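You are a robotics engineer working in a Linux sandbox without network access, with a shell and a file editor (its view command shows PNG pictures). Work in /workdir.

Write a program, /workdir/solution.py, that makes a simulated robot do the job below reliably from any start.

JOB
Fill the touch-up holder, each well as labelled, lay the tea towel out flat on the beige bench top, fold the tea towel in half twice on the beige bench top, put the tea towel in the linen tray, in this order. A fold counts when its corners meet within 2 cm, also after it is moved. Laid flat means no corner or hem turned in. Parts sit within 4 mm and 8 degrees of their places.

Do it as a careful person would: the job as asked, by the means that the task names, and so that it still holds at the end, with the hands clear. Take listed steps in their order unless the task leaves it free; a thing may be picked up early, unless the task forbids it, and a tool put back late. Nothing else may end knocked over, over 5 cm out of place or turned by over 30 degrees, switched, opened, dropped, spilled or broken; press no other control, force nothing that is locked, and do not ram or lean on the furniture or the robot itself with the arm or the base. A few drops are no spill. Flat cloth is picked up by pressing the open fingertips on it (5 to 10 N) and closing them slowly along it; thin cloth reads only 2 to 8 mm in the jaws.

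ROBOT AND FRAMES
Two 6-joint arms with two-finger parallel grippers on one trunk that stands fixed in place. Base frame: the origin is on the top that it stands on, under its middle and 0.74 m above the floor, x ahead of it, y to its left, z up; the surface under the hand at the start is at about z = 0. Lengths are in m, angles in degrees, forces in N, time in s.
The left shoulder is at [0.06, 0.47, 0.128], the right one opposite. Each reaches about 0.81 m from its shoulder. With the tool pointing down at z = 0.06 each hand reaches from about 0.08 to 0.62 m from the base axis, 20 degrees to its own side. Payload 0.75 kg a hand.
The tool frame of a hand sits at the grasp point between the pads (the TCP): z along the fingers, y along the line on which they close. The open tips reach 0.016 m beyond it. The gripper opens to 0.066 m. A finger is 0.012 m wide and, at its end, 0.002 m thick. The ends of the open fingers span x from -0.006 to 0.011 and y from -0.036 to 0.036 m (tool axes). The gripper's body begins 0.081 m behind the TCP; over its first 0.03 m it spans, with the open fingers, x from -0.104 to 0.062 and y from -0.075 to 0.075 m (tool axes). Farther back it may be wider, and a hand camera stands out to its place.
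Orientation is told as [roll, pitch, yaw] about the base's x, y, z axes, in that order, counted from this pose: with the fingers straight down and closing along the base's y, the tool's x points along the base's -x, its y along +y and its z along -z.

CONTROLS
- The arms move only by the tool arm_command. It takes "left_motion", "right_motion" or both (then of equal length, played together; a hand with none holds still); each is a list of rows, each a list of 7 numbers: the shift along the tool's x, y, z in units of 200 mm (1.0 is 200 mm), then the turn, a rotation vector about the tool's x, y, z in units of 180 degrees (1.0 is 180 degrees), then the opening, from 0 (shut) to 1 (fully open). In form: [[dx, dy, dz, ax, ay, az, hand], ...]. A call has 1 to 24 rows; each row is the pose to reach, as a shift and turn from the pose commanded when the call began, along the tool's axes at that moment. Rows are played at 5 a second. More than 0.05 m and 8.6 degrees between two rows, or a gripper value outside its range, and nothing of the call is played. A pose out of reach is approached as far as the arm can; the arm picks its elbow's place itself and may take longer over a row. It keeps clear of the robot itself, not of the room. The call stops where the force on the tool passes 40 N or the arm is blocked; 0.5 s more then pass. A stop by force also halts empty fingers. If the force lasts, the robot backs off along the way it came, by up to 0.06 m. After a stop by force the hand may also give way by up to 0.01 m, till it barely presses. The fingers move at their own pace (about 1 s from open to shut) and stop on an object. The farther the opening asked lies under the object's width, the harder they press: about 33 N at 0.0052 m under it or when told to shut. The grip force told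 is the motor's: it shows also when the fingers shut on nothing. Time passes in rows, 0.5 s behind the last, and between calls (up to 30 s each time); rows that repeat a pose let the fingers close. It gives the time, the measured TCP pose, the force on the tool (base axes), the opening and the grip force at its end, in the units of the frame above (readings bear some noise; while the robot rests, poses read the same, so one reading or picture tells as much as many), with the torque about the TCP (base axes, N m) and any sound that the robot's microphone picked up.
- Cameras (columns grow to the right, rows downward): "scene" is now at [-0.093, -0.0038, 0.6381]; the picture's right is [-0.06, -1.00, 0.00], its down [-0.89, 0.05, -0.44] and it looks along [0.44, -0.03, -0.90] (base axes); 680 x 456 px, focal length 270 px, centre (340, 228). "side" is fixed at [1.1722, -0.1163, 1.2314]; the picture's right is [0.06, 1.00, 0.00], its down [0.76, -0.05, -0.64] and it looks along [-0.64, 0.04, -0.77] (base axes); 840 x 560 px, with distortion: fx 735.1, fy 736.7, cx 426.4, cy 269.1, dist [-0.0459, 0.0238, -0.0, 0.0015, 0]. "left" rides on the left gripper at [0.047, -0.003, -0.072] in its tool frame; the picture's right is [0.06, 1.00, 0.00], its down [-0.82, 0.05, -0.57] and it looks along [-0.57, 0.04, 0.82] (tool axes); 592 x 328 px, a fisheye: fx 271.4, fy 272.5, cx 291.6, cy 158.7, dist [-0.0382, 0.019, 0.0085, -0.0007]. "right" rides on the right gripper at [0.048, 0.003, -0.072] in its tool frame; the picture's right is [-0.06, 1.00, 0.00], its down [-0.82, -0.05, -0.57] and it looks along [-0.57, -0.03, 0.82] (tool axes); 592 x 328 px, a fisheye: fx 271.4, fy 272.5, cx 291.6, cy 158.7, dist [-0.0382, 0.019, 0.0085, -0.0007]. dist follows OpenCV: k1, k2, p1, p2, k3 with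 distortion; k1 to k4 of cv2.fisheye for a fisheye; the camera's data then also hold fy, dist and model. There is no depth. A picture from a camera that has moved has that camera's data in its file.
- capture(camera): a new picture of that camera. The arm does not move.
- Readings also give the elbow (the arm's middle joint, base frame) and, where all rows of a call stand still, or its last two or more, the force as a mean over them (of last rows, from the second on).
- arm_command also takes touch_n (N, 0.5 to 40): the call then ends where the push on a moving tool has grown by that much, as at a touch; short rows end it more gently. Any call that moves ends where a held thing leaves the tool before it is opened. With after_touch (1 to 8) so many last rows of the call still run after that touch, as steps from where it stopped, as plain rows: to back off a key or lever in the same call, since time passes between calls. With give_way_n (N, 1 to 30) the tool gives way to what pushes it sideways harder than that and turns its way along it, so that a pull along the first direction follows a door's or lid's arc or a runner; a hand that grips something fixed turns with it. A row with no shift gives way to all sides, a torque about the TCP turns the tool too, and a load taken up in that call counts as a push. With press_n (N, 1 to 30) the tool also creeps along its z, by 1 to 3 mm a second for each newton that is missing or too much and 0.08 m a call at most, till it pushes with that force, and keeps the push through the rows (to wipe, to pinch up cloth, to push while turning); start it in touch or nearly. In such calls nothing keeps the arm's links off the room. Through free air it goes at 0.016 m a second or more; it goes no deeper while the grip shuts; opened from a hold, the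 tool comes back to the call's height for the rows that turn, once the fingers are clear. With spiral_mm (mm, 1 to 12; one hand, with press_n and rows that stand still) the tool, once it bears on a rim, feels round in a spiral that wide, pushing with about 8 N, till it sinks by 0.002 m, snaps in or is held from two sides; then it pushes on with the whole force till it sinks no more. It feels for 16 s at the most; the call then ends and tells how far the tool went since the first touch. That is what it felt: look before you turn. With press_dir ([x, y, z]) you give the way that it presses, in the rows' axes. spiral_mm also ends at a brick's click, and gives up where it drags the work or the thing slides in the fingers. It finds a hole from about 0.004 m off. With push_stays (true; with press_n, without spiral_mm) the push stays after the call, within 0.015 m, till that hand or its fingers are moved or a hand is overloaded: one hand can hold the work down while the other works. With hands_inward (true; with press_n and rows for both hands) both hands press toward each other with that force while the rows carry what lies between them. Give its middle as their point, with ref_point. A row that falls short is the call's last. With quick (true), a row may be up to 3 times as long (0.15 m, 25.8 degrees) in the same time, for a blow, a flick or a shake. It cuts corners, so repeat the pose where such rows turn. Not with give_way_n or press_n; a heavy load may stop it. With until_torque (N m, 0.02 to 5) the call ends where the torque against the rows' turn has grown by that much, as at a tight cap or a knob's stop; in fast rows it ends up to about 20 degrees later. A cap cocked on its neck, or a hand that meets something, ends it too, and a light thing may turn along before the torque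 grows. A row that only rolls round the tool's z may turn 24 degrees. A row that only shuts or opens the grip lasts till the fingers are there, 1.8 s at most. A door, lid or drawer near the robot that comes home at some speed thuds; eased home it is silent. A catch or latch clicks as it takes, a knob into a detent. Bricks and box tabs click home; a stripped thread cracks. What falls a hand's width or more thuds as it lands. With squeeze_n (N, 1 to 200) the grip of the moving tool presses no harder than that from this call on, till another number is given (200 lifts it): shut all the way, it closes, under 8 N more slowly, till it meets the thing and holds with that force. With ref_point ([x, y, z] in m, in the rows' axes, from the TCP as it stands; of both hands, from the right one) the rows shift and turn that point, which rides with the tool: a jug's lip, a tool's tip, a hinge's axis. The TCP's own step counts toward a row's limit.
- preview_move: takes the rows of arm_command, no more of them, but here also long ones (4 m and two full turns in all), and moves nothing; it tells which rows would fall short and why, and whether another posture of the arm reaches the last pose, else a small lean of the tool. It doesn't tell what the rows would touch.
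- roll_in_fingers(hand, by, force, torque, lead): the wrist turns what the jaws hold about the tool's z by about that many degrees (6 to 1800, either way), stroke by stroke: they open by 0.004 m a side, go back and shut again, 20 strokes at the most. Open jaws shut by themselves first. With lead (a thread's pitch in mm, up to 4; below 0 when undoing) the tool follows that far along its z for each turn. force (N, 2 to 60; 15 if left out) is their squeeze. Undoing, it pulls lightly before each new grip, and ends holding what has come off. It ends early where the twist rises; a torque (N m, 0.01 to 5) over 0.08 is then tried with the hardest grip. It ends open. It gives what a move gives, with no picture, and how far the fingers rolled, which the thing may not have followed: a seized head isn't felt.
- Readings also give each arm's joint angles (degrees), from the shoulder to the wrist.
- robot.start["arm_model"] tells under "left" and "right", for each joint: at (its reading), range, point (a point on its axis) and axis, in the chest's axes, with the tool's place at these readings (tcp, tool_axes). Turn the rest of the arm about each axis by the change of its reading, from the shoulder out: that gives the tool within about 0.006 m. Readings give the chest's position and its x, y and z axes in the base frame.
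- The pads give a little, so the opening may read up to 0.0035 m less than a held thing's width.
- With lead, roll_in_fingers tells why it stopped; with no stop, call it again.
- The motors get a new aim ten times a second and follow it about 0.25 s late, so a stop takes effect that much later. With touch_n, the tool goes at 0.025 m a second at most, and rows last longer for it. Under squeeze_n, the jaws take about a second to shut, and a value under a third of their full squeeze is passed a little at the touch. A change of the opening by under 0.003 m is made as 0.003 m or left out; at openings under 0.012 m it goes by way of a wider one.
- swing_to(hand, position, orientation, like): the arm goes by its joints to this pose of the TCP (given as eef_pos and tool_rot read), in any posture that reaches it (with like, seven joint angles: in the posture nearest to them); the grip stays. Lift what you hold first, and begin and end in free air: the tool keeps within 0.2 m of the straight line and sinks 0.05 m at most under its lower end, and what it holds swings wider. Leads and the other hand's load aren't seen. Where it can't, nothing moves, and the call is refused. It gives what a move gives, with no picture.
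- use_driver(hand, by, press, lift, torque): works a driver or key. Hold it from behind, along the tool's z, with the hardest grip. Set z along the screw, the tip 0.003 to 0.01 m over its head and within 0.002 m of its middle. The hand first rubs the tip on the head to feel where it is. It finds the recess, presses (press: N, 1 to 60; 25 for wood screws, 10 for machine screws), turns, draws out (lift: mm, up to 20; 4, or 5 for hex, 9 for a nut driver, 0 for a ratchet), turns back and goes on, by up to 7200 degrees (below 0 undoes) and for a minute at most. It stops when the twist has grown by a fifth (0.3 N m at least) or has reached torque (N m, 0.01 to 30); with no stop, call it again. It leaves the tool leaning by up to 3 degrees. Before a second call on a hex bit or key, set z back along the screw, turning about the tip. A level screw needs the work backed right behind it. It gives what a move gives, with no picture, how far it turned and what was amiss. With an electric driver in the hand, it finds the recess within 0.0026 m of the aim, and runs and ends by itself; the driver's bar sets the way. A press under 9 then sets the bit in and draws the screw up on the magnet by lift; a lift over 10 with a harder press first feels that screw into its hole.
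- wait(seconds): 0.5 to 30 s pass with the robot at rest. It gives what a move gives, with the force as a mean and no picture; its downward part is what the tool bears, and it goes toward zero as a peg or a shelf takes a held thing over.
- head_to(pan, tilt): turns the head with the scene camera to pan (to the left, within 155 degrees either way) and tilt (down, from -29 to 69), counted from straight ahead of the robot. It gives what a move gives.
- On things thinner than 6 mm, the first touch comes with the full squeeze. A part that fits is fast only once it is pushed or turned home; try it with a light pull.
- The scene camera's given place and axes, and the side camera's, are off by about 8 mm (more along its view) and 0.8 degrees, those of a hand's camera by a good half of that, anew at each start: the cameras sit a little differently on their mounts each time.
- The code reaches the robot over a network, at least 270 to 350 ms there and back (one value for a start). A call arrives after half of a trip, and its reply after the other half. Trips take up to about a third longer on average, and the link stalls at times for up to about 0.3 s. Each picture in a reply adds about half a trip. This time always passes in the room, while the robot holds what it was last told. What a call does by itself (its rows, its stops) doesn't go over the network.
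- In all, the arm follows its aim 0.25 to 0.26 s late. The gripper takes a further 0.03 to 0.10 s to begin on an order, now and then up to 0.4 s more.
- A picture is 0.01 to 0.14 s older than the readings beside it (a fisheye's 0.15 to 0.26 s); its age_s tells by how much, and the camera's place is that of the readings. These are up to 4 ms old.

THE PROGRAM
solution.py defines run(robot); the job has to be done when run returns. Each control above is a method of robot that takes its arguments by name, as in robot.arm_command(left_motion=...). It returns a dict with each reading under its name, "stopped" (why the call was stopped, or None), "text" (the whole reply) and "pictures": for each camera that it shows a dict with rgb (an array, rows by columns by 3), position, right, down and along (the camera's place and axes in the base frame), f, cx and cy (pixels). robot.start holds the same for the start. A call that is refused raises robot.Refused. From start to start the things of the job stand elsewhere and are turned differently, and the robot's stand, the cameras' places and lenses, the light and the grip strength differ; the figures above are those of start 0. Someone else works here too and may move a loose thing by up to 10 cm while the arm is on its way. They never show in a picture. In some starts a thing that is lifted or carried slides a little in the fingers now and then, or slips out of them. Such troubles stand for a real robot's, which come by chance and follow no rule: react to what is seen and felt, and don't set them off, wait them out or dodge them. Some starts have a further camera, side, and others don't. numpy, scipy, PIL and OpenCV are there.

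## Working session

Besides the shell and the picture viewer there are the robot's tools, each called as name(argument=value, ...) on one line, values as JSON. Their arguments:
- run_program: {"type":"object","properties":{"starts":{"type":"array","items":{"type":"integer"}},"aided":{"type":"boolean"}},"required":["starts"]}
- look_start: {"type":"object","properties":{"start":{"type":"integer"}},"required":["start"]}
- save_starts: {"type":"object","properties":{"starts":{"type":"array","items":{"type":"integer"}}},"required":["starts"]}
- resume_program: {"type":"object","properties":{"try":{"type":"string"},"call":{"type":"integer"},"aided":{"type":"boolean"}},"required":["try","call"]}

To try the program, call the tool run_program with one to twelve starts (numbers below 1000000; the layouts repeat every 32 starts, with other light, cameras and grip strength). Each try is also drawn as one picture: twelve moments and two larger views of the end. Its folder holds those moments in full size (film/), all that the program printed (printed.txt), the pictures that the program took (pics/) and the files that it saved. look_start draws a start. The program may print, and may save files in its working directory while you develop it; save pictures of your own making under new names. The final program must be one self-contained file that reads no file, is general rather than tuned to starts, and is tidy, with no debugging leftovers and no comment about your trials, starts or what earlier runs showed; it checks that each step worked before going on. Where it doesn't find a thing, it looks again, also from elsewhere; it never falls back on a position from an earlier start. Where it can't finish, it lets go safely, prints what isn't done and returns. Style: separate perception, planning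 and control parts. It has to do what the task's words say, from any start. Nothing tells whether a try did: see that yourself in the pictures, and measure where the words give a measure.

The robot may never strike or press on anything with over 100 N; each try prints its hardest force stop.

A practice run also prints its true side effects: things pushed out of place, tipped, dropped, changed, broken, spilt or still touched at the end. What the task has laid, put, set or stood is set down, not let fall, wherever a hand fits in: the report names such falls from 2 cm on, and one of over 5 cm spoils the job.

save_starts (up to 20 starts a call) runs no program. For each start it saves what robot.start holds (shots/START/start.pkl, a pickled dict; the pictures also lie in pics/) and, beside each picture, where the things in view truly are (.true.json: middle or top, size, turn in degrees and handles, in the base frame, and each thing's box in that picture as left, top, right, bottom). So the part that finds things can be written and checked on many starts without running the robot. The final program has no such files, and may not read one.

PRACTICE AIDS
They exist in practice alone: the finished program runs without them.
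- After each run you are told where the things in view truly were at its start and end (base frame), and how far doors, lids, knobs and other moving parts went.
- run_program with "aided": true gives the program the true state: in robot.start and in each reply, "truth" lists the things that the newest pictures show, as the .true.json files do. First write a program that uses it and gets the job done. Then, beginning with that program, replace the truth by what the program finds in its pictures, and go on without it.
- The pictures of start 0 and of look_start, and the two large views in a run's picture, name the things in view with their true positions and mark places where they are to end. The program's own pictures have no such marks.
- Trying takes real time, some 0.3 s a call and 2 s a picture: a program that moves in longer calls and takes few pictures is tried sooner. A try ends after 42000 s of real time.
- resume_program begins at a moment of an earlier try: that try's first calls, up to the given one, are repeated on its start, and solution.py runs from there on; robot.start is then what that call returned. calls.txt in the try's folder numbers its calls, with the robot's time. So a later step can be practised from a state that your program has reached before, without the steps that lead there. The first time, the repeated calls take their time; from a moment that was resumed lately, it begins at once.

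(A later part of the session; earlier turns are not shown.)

```bash
cd /workdir && wc -l src/*.py && cat src/52_towel.py
```

```text
    33 src/00_head.py
   253 src/10_geometry.py
   228 src/20_see_base.py
   153 src/21_see_holder.py
   233 src/22_see_containers.py
   214 src/23_see_towel.py
   197 src/30_plan.py
   294 src/31_plan_towel.py
   194 src/40_control.py
   196 src/41_control_cloth.py
    90 src/50_setup.py
   319 src/51_fill.py
   482 src/52_towel.py
  2886 total


# ======================================================================================
# The job: keeping the towel and the tray in sight
# ======================================================================================

STRIP_SIZE = np.array([TOWEL_SIZE[0], 0.142])
PACKET_SIZE = np.array([0.212, 0.142])
LEFTWARD, FORWARD = np.array([0.0, 1.0]), np.array([1.0, 0.0])
def corners(): return np.array(DEV.get('truth', {}).get('tea towel', {}).get('own_corners', np.zeros((4, 3))))  # dev
def tell(name):  # dev
    if 'truth' not in DEV or 'tea towel' not in DEV['truth']: return log(name)  # dev
    c = corners(); D = length(c[:, None] - c) * 1000; t = DEV['truth']['tea towel']  # dev
    log(name, 'TRUE', (c * 1000).round().astype(int).tolist(), '01 %.0f 32 %.0f 03 %.0f 12 %.0f 02 %.0f 13 %.0f' % (D[0, 1], D[3, 2], D[0, 3], D[1, 2], D[0, 2], D[1, 3]), 'open', t['lies_open'], 'top', t['top_z'])  # dev
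def off(p): c = corners(); i = length(c[:, :2] - p[:2]).argmin(); return 'corner %d off %s z %.0f' % (i, ((p[:2] - c[i, :2]) * 1000).round(), c[i, 2] * 1000)  # dev
def side_shot(rig, name):  # dev
    if 'truth' not in DEV or DEV.get('noside'): return  # dev
    try: show(name + '_side', rig.capture('side').rgb[60:500, 130:680])  # dev
    except Trouble: DEV['noside'] = True; rig.capture('scene')  # dev
    tell(name)  # dev


class Watch:
    """Takes the pictures in which the towel and the tray are found."""

    BENCH = Chart((0.0, -0.72), (0.66, 0.52), 0.002)

    def __init__(self, rig, stock, hands):
        self.rig, self.stock, self.hands = rig, stock, hands
        self.tray_error = np.zeros(3)

    def without_holder(self, view):
        block(view, holder_parts(self.stock.holder), margin=4)
        self.stock.hide_seated(view)
        return view

    def survey(self):
        """The towel from the head camera, after noting where the holder and the tray now are."""
        for pan in (0.0, -12.0, 12.0):
            if pan:
                self.rig.call("head_to", pan=pan, tilt=HEAD_TILT_DEGREES)
            view = self.rig.overview(bare_bench=False)
            self.stock.survey(view)
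            self.note_tray(view)
            cloth = Cloth([self.without_holder(view)], self.BENCH)
            if self.hands.room and cloth.area > 0.01:
                return cloth
        raise Trouble("the towel or the tray was not found")

    def note_tray(self, view):
        tray = find_tray(view, self.stock.bench)
        if tray is not None:
            self.set_tray(moved(tray, -self.tray_error))

    def set_tray(self, tray):
        self.hands.room = Room(self.stock.arms, self.stock.holder, tray)

    def measure_tray(self, arm):
        """Finds the tray with a hand's camera, which is more exact than the head's."""
        rough = self.hands.room.tray
        view = self.view_from(arm, at(rough.p, TRAY_HEIGHT), heading(rough.R[:, 1]), 0.36)
        tray = find_tray(view, self.stock.bench, rough.p[:2], 0.03)
        if tray is not None:
            log('  tray by hand', ((tray.p - rough.p) * 1000).round(), 'true', DEV.get('truth', {}).get('tray', {}).get('top'), tray.p)  # dev
            self.tray_error = self.tray_error + rough.p - tray.p
            self.set_tray(tray)

    def from_head(self):
        return Cloth([self.without_holder(self.rig.overview(bare_bench=False))], self.BENCH)

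    def view_from(self, arm, point, yaw, distance):
        """A picture of a point from above, with the hand at a yaw or half a turn from it."""
        pose = plan_look(arm.kinematics, self.hands.room, point, yaw, distance)
        if pose is None:
            raise Trouble(f"the {arm.side} hand cannot get a view")
        self.hands.go_to(arm, pose, FULL_GAP)
        return self.view_here(arm)

    def view_here(self, arm):
        return self.without_holder(self.rig.look(arm, bare_bench=False))

    def tip_closely(self, arm, tip, yaw):
        """A tip of the towel as a hand's camera shows it."""
        view = self.view_from(arm, at(tip.p, 0.0), yaw, 0.2)
        cloth = Cloth([view], Chart.around(tip.p, 0.1, 0.001))
        seen = cloth.tip_near(tip.p, -tip.inward, 0.035)
        show('tip_' + arm.side, draw_cloth(cloth, [seen] if seen else [], marks=[tip.p] + list(corners())))  # dev
        if seen is None or seen.angle > 2.9:
            raise Trouble("the towel's corner is not where it was")
        log('  tip', arm.side, seen.p, 'angle %.0f' % np.degrees(seen.angle), off(seen.p), 'head', off(tip.p))  # dev
        return seen

    def corners_of(self, slab):
        """The corners of the open towel, in the slab's order, each as the hand on that side sees it."""
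        tips = {}
        for arm, end in zip(self.rig.arms, (1, -1)):
            inward = -end * slab.along
            view = self.view_from(arm, at(slab.place(end, 0) + 0.05 * inward, 0.0), heading(inward), 0.25)
            for side in (1, -1):
                place = slab.place(end, side)
                cloth = Cloth([view], Chart.around(place, 0.1, 0.001))
                tip = cloth.corner_near(place, unit(inward - side * left_of(slab.along)))
                if tip is None:
                    raise Trouble("a corner of the towel is not where it was")
                tips[end, side] = tip
                show('corner%d%d' % (end, side), draw_cloth(cloth, [tip], marks=corners())); log('  corner', end, side, off(tip.p), 'angle %.0f' % np.degrees(tip.angle))  # dev
        return [tips[shares] for shares in CORNER_SHARES]

    def from_above(self, arm, slab, distance, z):
        """A folded piece in one picture of a hand's camera."""
        view = self.view_from(arm, at(slab.centre, z), heading(left_of(slab.along)), distance)
        return Cloth([view], Chart.around(slab.centre, slab.size[0] / 2 + 0.05, 0.001), z)

    def fold_line_at(self, arm, place, inward):
        """Where the plaid's middle line meets the hem under a hovering hand, or else the given place."""
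        cloth = Cloth([self.view_here(arm)], Chart.around(place, 0.08, 0.0005))
        if cloth.distance_to(np.array([place + 0.02 * inward]))[0] > 0.005:
            raise Trouble("the towel is not where it was")
        found = cloth.line_at_hem(place, inward)
        show('line_' + arm.side, draw_cloth(cloth, marks=[place] + ([] if found is None else [found])))  # dev
        log('  line', arm.side, None if found is None else (np.array([(found - place) @ left_of(inward), (found - place) @ inward]) * 1000).round(1))  # dev
        return place if found is None or length(found - place) > 0.016 else found


# ======================================================================================
# The job: laying the towel flat
# ======================================================================================

Pinch = namedtuple("Pinch", "inset gap press")


class Spreading:
    """Opens the crumpled towel and lays it out by a long hem."""

    EAR_PINCHES = [Pinch(0.024, 0.038, 6), Pinch(0.032, 0.050, 7), Pinch(0.042, 0.064, 8)]
    CORNER_PINCHES = [Pinch(0.035, 0.050, 6), Pinch(0.039, 0.058, 7.5), Pinch(0.044, 0.064, 9)]
    DRAG_X = 0.25

    def __init__(self, rig, hands, watch):
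        self.rig, self.hands, self.watch = rig, hands, watch
        self.openings = self.lays = self.last_way = 0

    def advance(self, cloth, hems):
        """Lays the towel out anew by the best of these hems while that still helps, or else opens it up."""
        hems = sorted(filter(self.can_take, hems), key=lambda hem: hem.fault + 0.012 * (hem.way == self.last_way))
        log('  hems', [(round(h.fault, 3), h.way, off(h.left.p), off(h.right.p)) for h in hems])  # dev
        if hems and self.lays < (8 if cloth.area > 0.118 else 3):
            self.lays += 1
            for arm, tip in zip(self.rig.arms, (hems[0].left, hems[0].right)):
                self.take(arm, tip, exactly=True)
            self.lay_out(hems[0].way)
        else:
            self.lays = 0
            self.open_up(cloth)

    # Taking hold

    def pinch_pose(self, arm, tip, pinch, exactly):
        """Exactly: closing along the corner's middle line, which leaves it flat; else across the tip."""
        across, slack = (tip.inward, 30) if exactly else (left_of(tip.inward), 90)
        spot = at(tip.p + pinch.inset * tip.inward, 0.0)
        return plan_pinch(arm.kinematics, self.hands.room, spot, across, pinch.gap, slack,
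                          self.hands.hand(self.rig.other(arm)))

    def can_take(self, hem):
        return all(self.pinch_pose(arm, tip, self.CORNER_PINCHES[0], True)
                   for arm, tip in zip(self.rig.arms, (hem.left, hem.right)))

    def take(self, arm, tip, exactly):
        """Pinches the towel at a tip, deeper and harder at each try."""
        hands = self.hands
        for pinch in self.CORNER_PINCHES if exactly else self.EAR_PINCHES:
            pose = self.pinch_pose(arm, tip, pinch, exactly)
            if pose is not None:
                tip = self.watch.tip_closely(arm, tip, yaw_of(pose.R))
                pose = self.pinch_pose(arm, tip, pinch, exactly)
            if pose is None:
                raise Trouble("the towel's corner is out of reach")
            hands.go_to(arm, moved(pose, HOVER * UP), pinch.gap)
            hands.touch(arm, pose)
            if exactly:
                hands.level(arm, pinch.press)
            hands.shut([arm], pinch.press)
            hands.rise([arm], 0.03)
            log('  TAKE', arm.side, pinch, 'gap', arm.gap, 'lean %.0f' % np.degrees(np.arccos(-pose.R[2, 2])))  # dev
            if arm.gap > EMPTY_GAP:
                return
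        raise Trouble("the towel's corner could not be pinched")

    # Opening up

    def open_up(self, cloth):
        """Gets hold of two opposite corners, then of the two ends of a long hem, and lays the towel out."""
        arm, tip = self.first_tip(cloth)
        self.take(arm, tip, exactly=False)
        for _ in range(3):
            other = self.rig.other(arm)
            self.take(other, self.trail(arm), exactly=False)
            if self.stretch() > 0.44:
                break
            self.drop_end(arm)
            arm = other
        else:
            raise Trouble("no two opposite corners of the towel were found")
        self.lay_diagonal()
        self.hands.let_go([self.rig.right])
        self.hands.park(self.rig.right)
        cloth = self.watch.from_head()
        held = self.rig.left.tip[:2]
        tips = [tip for tip in cloth.tips() if 0.29 < length(tip.p - held) < 0.45 and tip.p[0] > held[0] + 0.09]
        show('diagonal', draw_cloth(cloth, cloth.tips())); tell('diagonal'); log([(off(t.p), round(length(t.p - held), 3)) for t in cloth.tips()])  # dev
        if not tips:
            raise Trouble("the towel's third corner does not show")
        self.take(self.rig.right, max(tips, key=lambda tip: length(tip.p - held) + tip.p[0]), exactly=True)
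        self.lay_out(1)

    def first_tip(self, cloth):
        """A hand and a tip that sticks out of the heap toward the robot; another one each time."""
        middle = cloth.points.mean(axis=0)
        options = []
        for tip in sorted(cloth.tips(), key=lambda tip: 0.3 * tip.p[0] - length(tip.p - middle)):
            arms = sorted(self.rig.arms, key=lambda arm: length(tip.p - arm.kinematics.shoulder[:2]))
            options += itertools.islice(((arm, tip) for arm in arms
                                         if self.pinch_pose(arm, tip, self.EAR_PINCHES[0], False)), 1)
        if not options:
            raise Trouble("no corner of the towel is within reach")
        self.openings += 1
        return options[(self.openings - 1) // 2 % len(options)]

    def trail(self, arm):
        """Lets the towel hang from a hand and drags it to that side; returns the lowest corner, which trails."""
        hands, lane, side = self.hands, self.hands.room.lane, -arm.kinematics.mirror
        top = np.array([self.DRAG_X, lane - 0.04 * side, 0.54])
        turned = wrap(np.pi / 2 - yaw_of(arm.aim.R), np.pi)
        rising = [top * share + at(arm.tip, 0.0) * (1 - share) + height * UP
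                  for share, height in ((0.0, 0.10), (0.5, 0.06), (1.0, 0.0))]
        hands.carry({arm: holding_route(hands.hand(arm), rising, turned)}, speed=0.18, rest=6)
        hang = hanging_length(self.watch.from_head(), self.rig.head_camera.p, arm.tip)
        log('  hang %.3f' % hang, 'true %.3f' % (arm.tip[2] - corners()[:, 2].min()), arm.tip); side_shot(self.rig, 'hang')  # dev
        course = [(self.DRAG_X, lane + side * aside, max(hang - drop, 0.07))
                  for aside, drop in ((-0.08, -0.02), (0.04, 0.09), (0.24, 0.28))]
        hands.carry({arm: holding_route(hands.hand(arm), course)}, speed=0.12, rest=2)
        cloth, away = self.watch.from_head(), -side * LEFTWARD
        tip = cloth.tip_near(cloth.points[(cloth.points @ away).argmax()], away) if cloth.area else None
        show('trail', draw_cloth(cloth, [tip] if tip else [])); side_shot(self.rig, 'trail')  # dev
        if tip is None:
            raise Trouble("the towel's trailing corner does not show")
        return tip

    def stretch(self):
        """Raises both hands and draws the cloth between them taut; returns its length."""
        hands, (left, right) = self.hands, self.rig.arms
        half = min(length(left.tip - right.tip), 0.38) / 2
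        routes = []
        for arm, side in ((left, 1), (right, -1)):
            goal = np.array([0.36, hands.room.lane + side * half, 0.34])
            on_the_way = arm.tip + [0.4, 0.4, 0.5] * (goal - arm.tip)
            routes.append(holding_route(hands.hand(arm), [on_the_way, goal], wrap(np.pi / 2 - yaw_of(arm.aim.R), np.pi)))
        hands.carry_pair(routes, speed=0.15, rest=2)
        span = hands.pull_taut(0.005, 0.465)
        side_shot(self.rig, 'taut')  # dev
        return span

    def drop_end(self, arm):
        """One of the two raised hands lets go and makes way."""
        self.rig.grip([arm], 0.05, rows=4)
        self.rig.move(arm, moved(arm.aim, at(-0.07 * arm.kinematics.mirror * LEFTWARD, 0.03)), speed=0.08)
        self.hands.park(arm)

    def lay_diagonal(self):
        """Lays the stretched diagonal down near the robot, with the two free corners beyond it."""
        hands = self.hands
        hands.carry_pair(pair_routes(hands.both(), [(0.49, hands.room.lane, 0.29)]), speed=0.12, rest=3)
        hands.lay(dict(zip(self.rig.arms, plan_lay(hands.both(), 0.165, 0.24))))

    # Laying out

    def lay_out(self, way):
        """Lifts the held hem till the towel hangs free, and lays it down toward +x (way 1) or -x (way -1)."""
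        hands, self.last_way = self.hands, way
        hands.carry_pair(plan_hem_lift(hands.room, hands.both(), way), speed=0.15, rest=2)
        hands.pull_taut(0.005, 0.42, ease=0.006)
        side_shot(self.rig, 'hem')  # dev
        hands.lay(dict(zip(self.rig.arms, plan_lay(hands.both(), 0.475 if way > 0 else 0.14, 0.262))))
        side_shot(self.rig, 'laid')  # dev
        hands.let_go(self.rig.arms)


# ======================================================================================
# The job: folding the towel and putting it in the tray
# ======================================================================================

class Folding:
    """Folds by lifting the fold's line, so that the two halves hang together, and laying them down."""

    def __init__(self, rig, hands, watch):
        self.rig, self.hands, self.watch = rig, hands, watch

    def plan(self, fold, *ends):
        return plan_fold([arm.kinematics for arm in self.rig.arms], self.hands.room, fold, np.array(ends))

    def fold(self, fold, plan):
        hands, arms, ends = self.hands, self.rig.arms, plan.ends
        for arm, pinch in zip(arms, plan.pinches):
            hands.go_to(arm, moved(pinch, HOVER * UP), fold.gap)
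        inward = unit(ends[::-1] - ends)
        found = np.array([self.watch.fold_line_at(*each) for each in zip(arms, ends, inward)])
        c = corners()[:, :2]; log('  true ends', [(((c[i] + c[j]) / 2 - e) * 1000).round(1) for e, (i, j) in zip(found, sorted([(0, 1), (3, 2)], key=lambda ij: -c[list(ij), 1].sum()))]) if fold is FIRST_FOLD else None  # dev
        for arm, pinch, shift in zip(arms, plan.pinches, at(found - ends, 0.0)):
            hands.touch_exactly(arm, moved(pinch, shift))
            hands.level(arm, fold.press)
        hands.shut(arms, fold.press)
        base = moved(plan.base, at((found - ends).mean(axis=0), 0.0))
        holds = {arm: relative(base, arm.pose) for arm in arms}
        log('  shut', [arm.gap for arm in arms])  # dev
        hands.rise(arms, 0.03)
        log('  gaps', [arm.gap for arm in arms])  # dev
        if min(arm.gap for arm in arms) < fold.least_gap:
            self.put_back(fold, plan)
            raise Trouble("the fold's line was not pinched")
        hands.carry({arm: [compose(frame, hold) for frame in plan.lift] for arm, hold in holds.items()}, 0.1, rest=3)
        hands.pull_taut(0.003, length(found[0] - found[1]) + 0.01)
        side_shot(self.rig, 'fold_hang')  # dev
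        holds = {arm: relative(plan.lift[-1], arm.aim) for arm in arms}
        hands.lay({arm: [compose(frame, hold) for frame in plan.lay] for arm, hold in holds.items()})
        side_shot(self.rig, 'fold_down')  # dev
        for arm in arms:
            hands.slip_off(arm, 0.03 * at(unit((arm.tip - self.rig.other(arm).tip)[:2]), 0.0))

    def put_back(self, fold, plan):
        """Sets pinched cloth down again and smooths it."""
        for arm in self.rig.arms:
            self.hands.touch(arm, raised(arm.pose, arm.pose.p[2] - arm.tip[2] + 0.003))
        self.hands.spread(self.rig.arms, fold.gap + 0.01, 4)
        self.hands.rise(self.rig.arms, 0.04)

    def turn_strip(self, slab):
        """Slides the once-folded towel to where the second fold is made."""
        now, goal = slab.facing(LEFTWARD - FORWARD).pose(), place_for_second_fold(self.hands.room)
        contacts = {self.rig.left: np.array([0.15, 0.03]), self.rig.right: np.array([-0.16, -0.03])}
        self.hands.slide({arm: plan_slide(arm.kinematics, now, goal, contact) for arm, contact in contacts.items()}, 2)

    def inspect_strip(self, rough):
        """The once-folded towel's outline if its halves lie on each other, or else None."""
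        cloth = self.watch.from_above(self.rig.right, rough, 0.28, 0.005)
        if cloth.area < 0.02:
            return None
        slab = cloth.slab().facing(FORWARD)
        show('strip', draw_cloth(cloth, slab=slab, marks=corners())); tell('strip'); log('  size', (slab.size * 1000).round(), 'shortfall %.0f' % (slab.shortfall * 1000), 'turn %.1f' % np.degrees(wrap(heading(slab.along), np.pi)), slab.centre)  # dev
        return slab if (np.abs(slab.size - STRIP_SIZE) < 0.012).all() else None

    def inspect_packet(self, rough, z):
        """The twice-folded towel's outline if its layers lie on each other, or else None."""
        cloth = self.watch.from_above(self.rig.right, rough, 0.22, z + 0.008)
        if cloth.area < 0.01:
            return None
        slab = cloth.slab().facing(FORWARD)
        show('packet', draw_cloth(cloth, slab=slab, marks=corners())); tell('packet'); log('  size', (slab.size * 1000).round(), 'shortfall %.0f' % (slab.shortfall * 1000), 'turn %.1f' % np.degrees(heading(slab.along)), slab.centre)  # dev
        return slab if (np.abs(slab.size - PACKET_SIZE) < 0.02).all() else None

    def put_in_tray(self, slab):
        """Scoops the packet up by its fold and lays it in the tray, or first slides it to where that can be done."""
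        hands, arm = self.hands, self.rig.right
        outward = -slab.along
        scoop = plan_scoop(arm.kinematics, hands.room, slab.place(-1, 0) + 0.005 * left_of(slab.along), outward)
        if scoop is None:
            goal = flat_pose((0.27 + PACKET_SIZE[0] / 2, hands.room.lane - 0.06), heading(slab.along))
            hands.slide({arm: plan_slide(arm.kinematics, slab.pose(), goal, np.zeros(2))}, 3)
            return
        self.watch.measure_tray(arm)
        hands.scoop(arm, scoop)
        log('  scooped', arm.gap)  # dev
        if arm.gap < 0.003:
            hands.slip_off(arm)
            raise Trouble("the folded towel was not taken by all its layers")
        hold = hands.hand(arm)._replace(pose=arm.pose)
        hands.carry({arm: in_steps([arm.aim] + plan_carry(hold, hands.room.tray, outward)[0])}, 0.1, rest=3)
        side_shot(self.rig, 'carry')  # dev
        self.watch.note_tray(self.rig.overview(bare_bench=False))
        _, beyond, lay = plan_carry(hold, hands.room.tray, outward)
        hands.carry({arm: in_steps([arm.aim, beyond])}, 0.12, rest=4)
        hands.lay({arm: lay})
        side_shot(self.rig, 'in_tray')  # dev
        hands.slip_off(arm)


# ======================================================================================
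# The job as a whole
# ======================================================================================

class TowelJob:
    """Looks how far the towel has got, takes the next step, and starts over if the folds are spoilt."""

    STEPS = 30

    def __init__(self, rig, stock):
        self.rig, self.hands = rig, ClothHands(rig)
        self.watch = Watch(rig, stock, self.hands)
        self.spreading = Spreading(rig, self.hands, self.watch)
        self.folding = Folding(rig, self.hands, self.watch)
        self.folds = 0

    def run(self):
        for _ in range(self.STEPS):
            cloth = self.watch.survey()
            try:
                done = self.step(cloth)
            except Trouble as trouble:
                log('TROUBLE', trouble); side_shot(self.rig, 'trouble')  # dev
                done = False
                self.hands.give_up_hold()
            self.hands.park(*self.rig.arms)
            if done:
                return
        raise Trouble("the towel is not " + ["laid flat and folded", "folded twice", "in the tray"][self.folds])

    def step(self, cloth):
        """Takes one step; true if the job is found done."""
        slab = cloth.slab()
        show('survey', draw_cloth(cloth, cloth.tips(), slab)); tell('STEP folds %d' % self.folds); log('  head size', (slab.size * 1000).round(), 'shortfall %.0f' % (slab.shortfall * 1000), 'area %.3f' % cloth.area, slab.centre, 'lane %.3f' % self.hands.room.lane)  # dev
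        if (np.abs(slab.size - [TOWEL_SIZE, STRIP_SIZE, PACKET_SIZE][self.folds]) > 0.035).any():
            self.folds = 0
            self.spreading.advance(cloth, long_hems(cloth))
        elif self.folds == 0:
            self.fold_if_flat(cloth, slab)
        elif self.folds == 1:
            self.fold_again(slab)
        else:
            return self.stow(slab)
        return False

    def fold_if_flat(self, cloth, rough):
        if rough.shortfall > 0.045 or abs(rough.along[1]) < 0.9:
            return self.spreading.advance(cloth, long_hems(cloth))
        near_left, near_right, far_right, far_left = tips = self.watch.corners_of(rough.facing(LEFTWARD))
        tell('inspect')  # dev
        ends = (near_left.p + far_left.p) / 2, (near_right.p + far_right.p) / 2
        plan = self.folding.plan(FIRST_FOLD, *ends) if lies_flat(tips) else None
        if plan is None:
            self.hands.park(*self.rig.arms)
            self.spreading.advance(cloth, [hem_between(near_left, near_right, rough.centre),
                                           hem_between(far_left, far_right, rough.centre)])
        else:
            self.folding.fold(FIRST_FOLD, plan)
            self.folds = 1

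    def fold_again(self, rough):
        if abs(rough.along[0]) < 0.97:
            return self.folding.turn_strip(rough)
        slab = self.folding.inspect_strip(rough)
        plan = slab and self.folding.plan(SECOND_FOLD, slab.place(0, 1), slab.place(0, -1))
        if slab is None:
            self.folds = 0
        elif plan is None:
            self.folding.turn_strip(slab)
        else:
            self.folding.fold(SECOND_FOLD, plan)
            self.folds = 2

    def stow(self, rough):
        in_tray = self.hands.room.in_tray(rough.centre)
        slab = self.folding.inspect_packet(rough, TRAY_FLOOR * in_tray)
        if slab is None or (in_tray and not self.hands.room.in_tray(slab.corners()).all()):
            self.folds = 0
        elif in_tray:
            return True
        else:
            self.folding.put_in_tray(slab)
        return False


def run(robot):
    rig = Rig(robot)
    try:
        filling = Filling(rig, *set_up(rig))
        dump('cal', dict(arms=[(a.kinematics.joint_errors, tuple(a.mount)) for a in rig.arms], head=tuple(rig.head_camera), holder=tuple(filling.stock.holder), bench=filling.stock.bench))  # dev
        filling.run()
        log('FILLED')  # dev
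        TowelJob(rig, filling.stock).run()
        print("Done: the holder is filled, and the towel lies folded twice in the tray.")
    except Trouble as trouble:
        print(f"Not done: {trouble}.")
```

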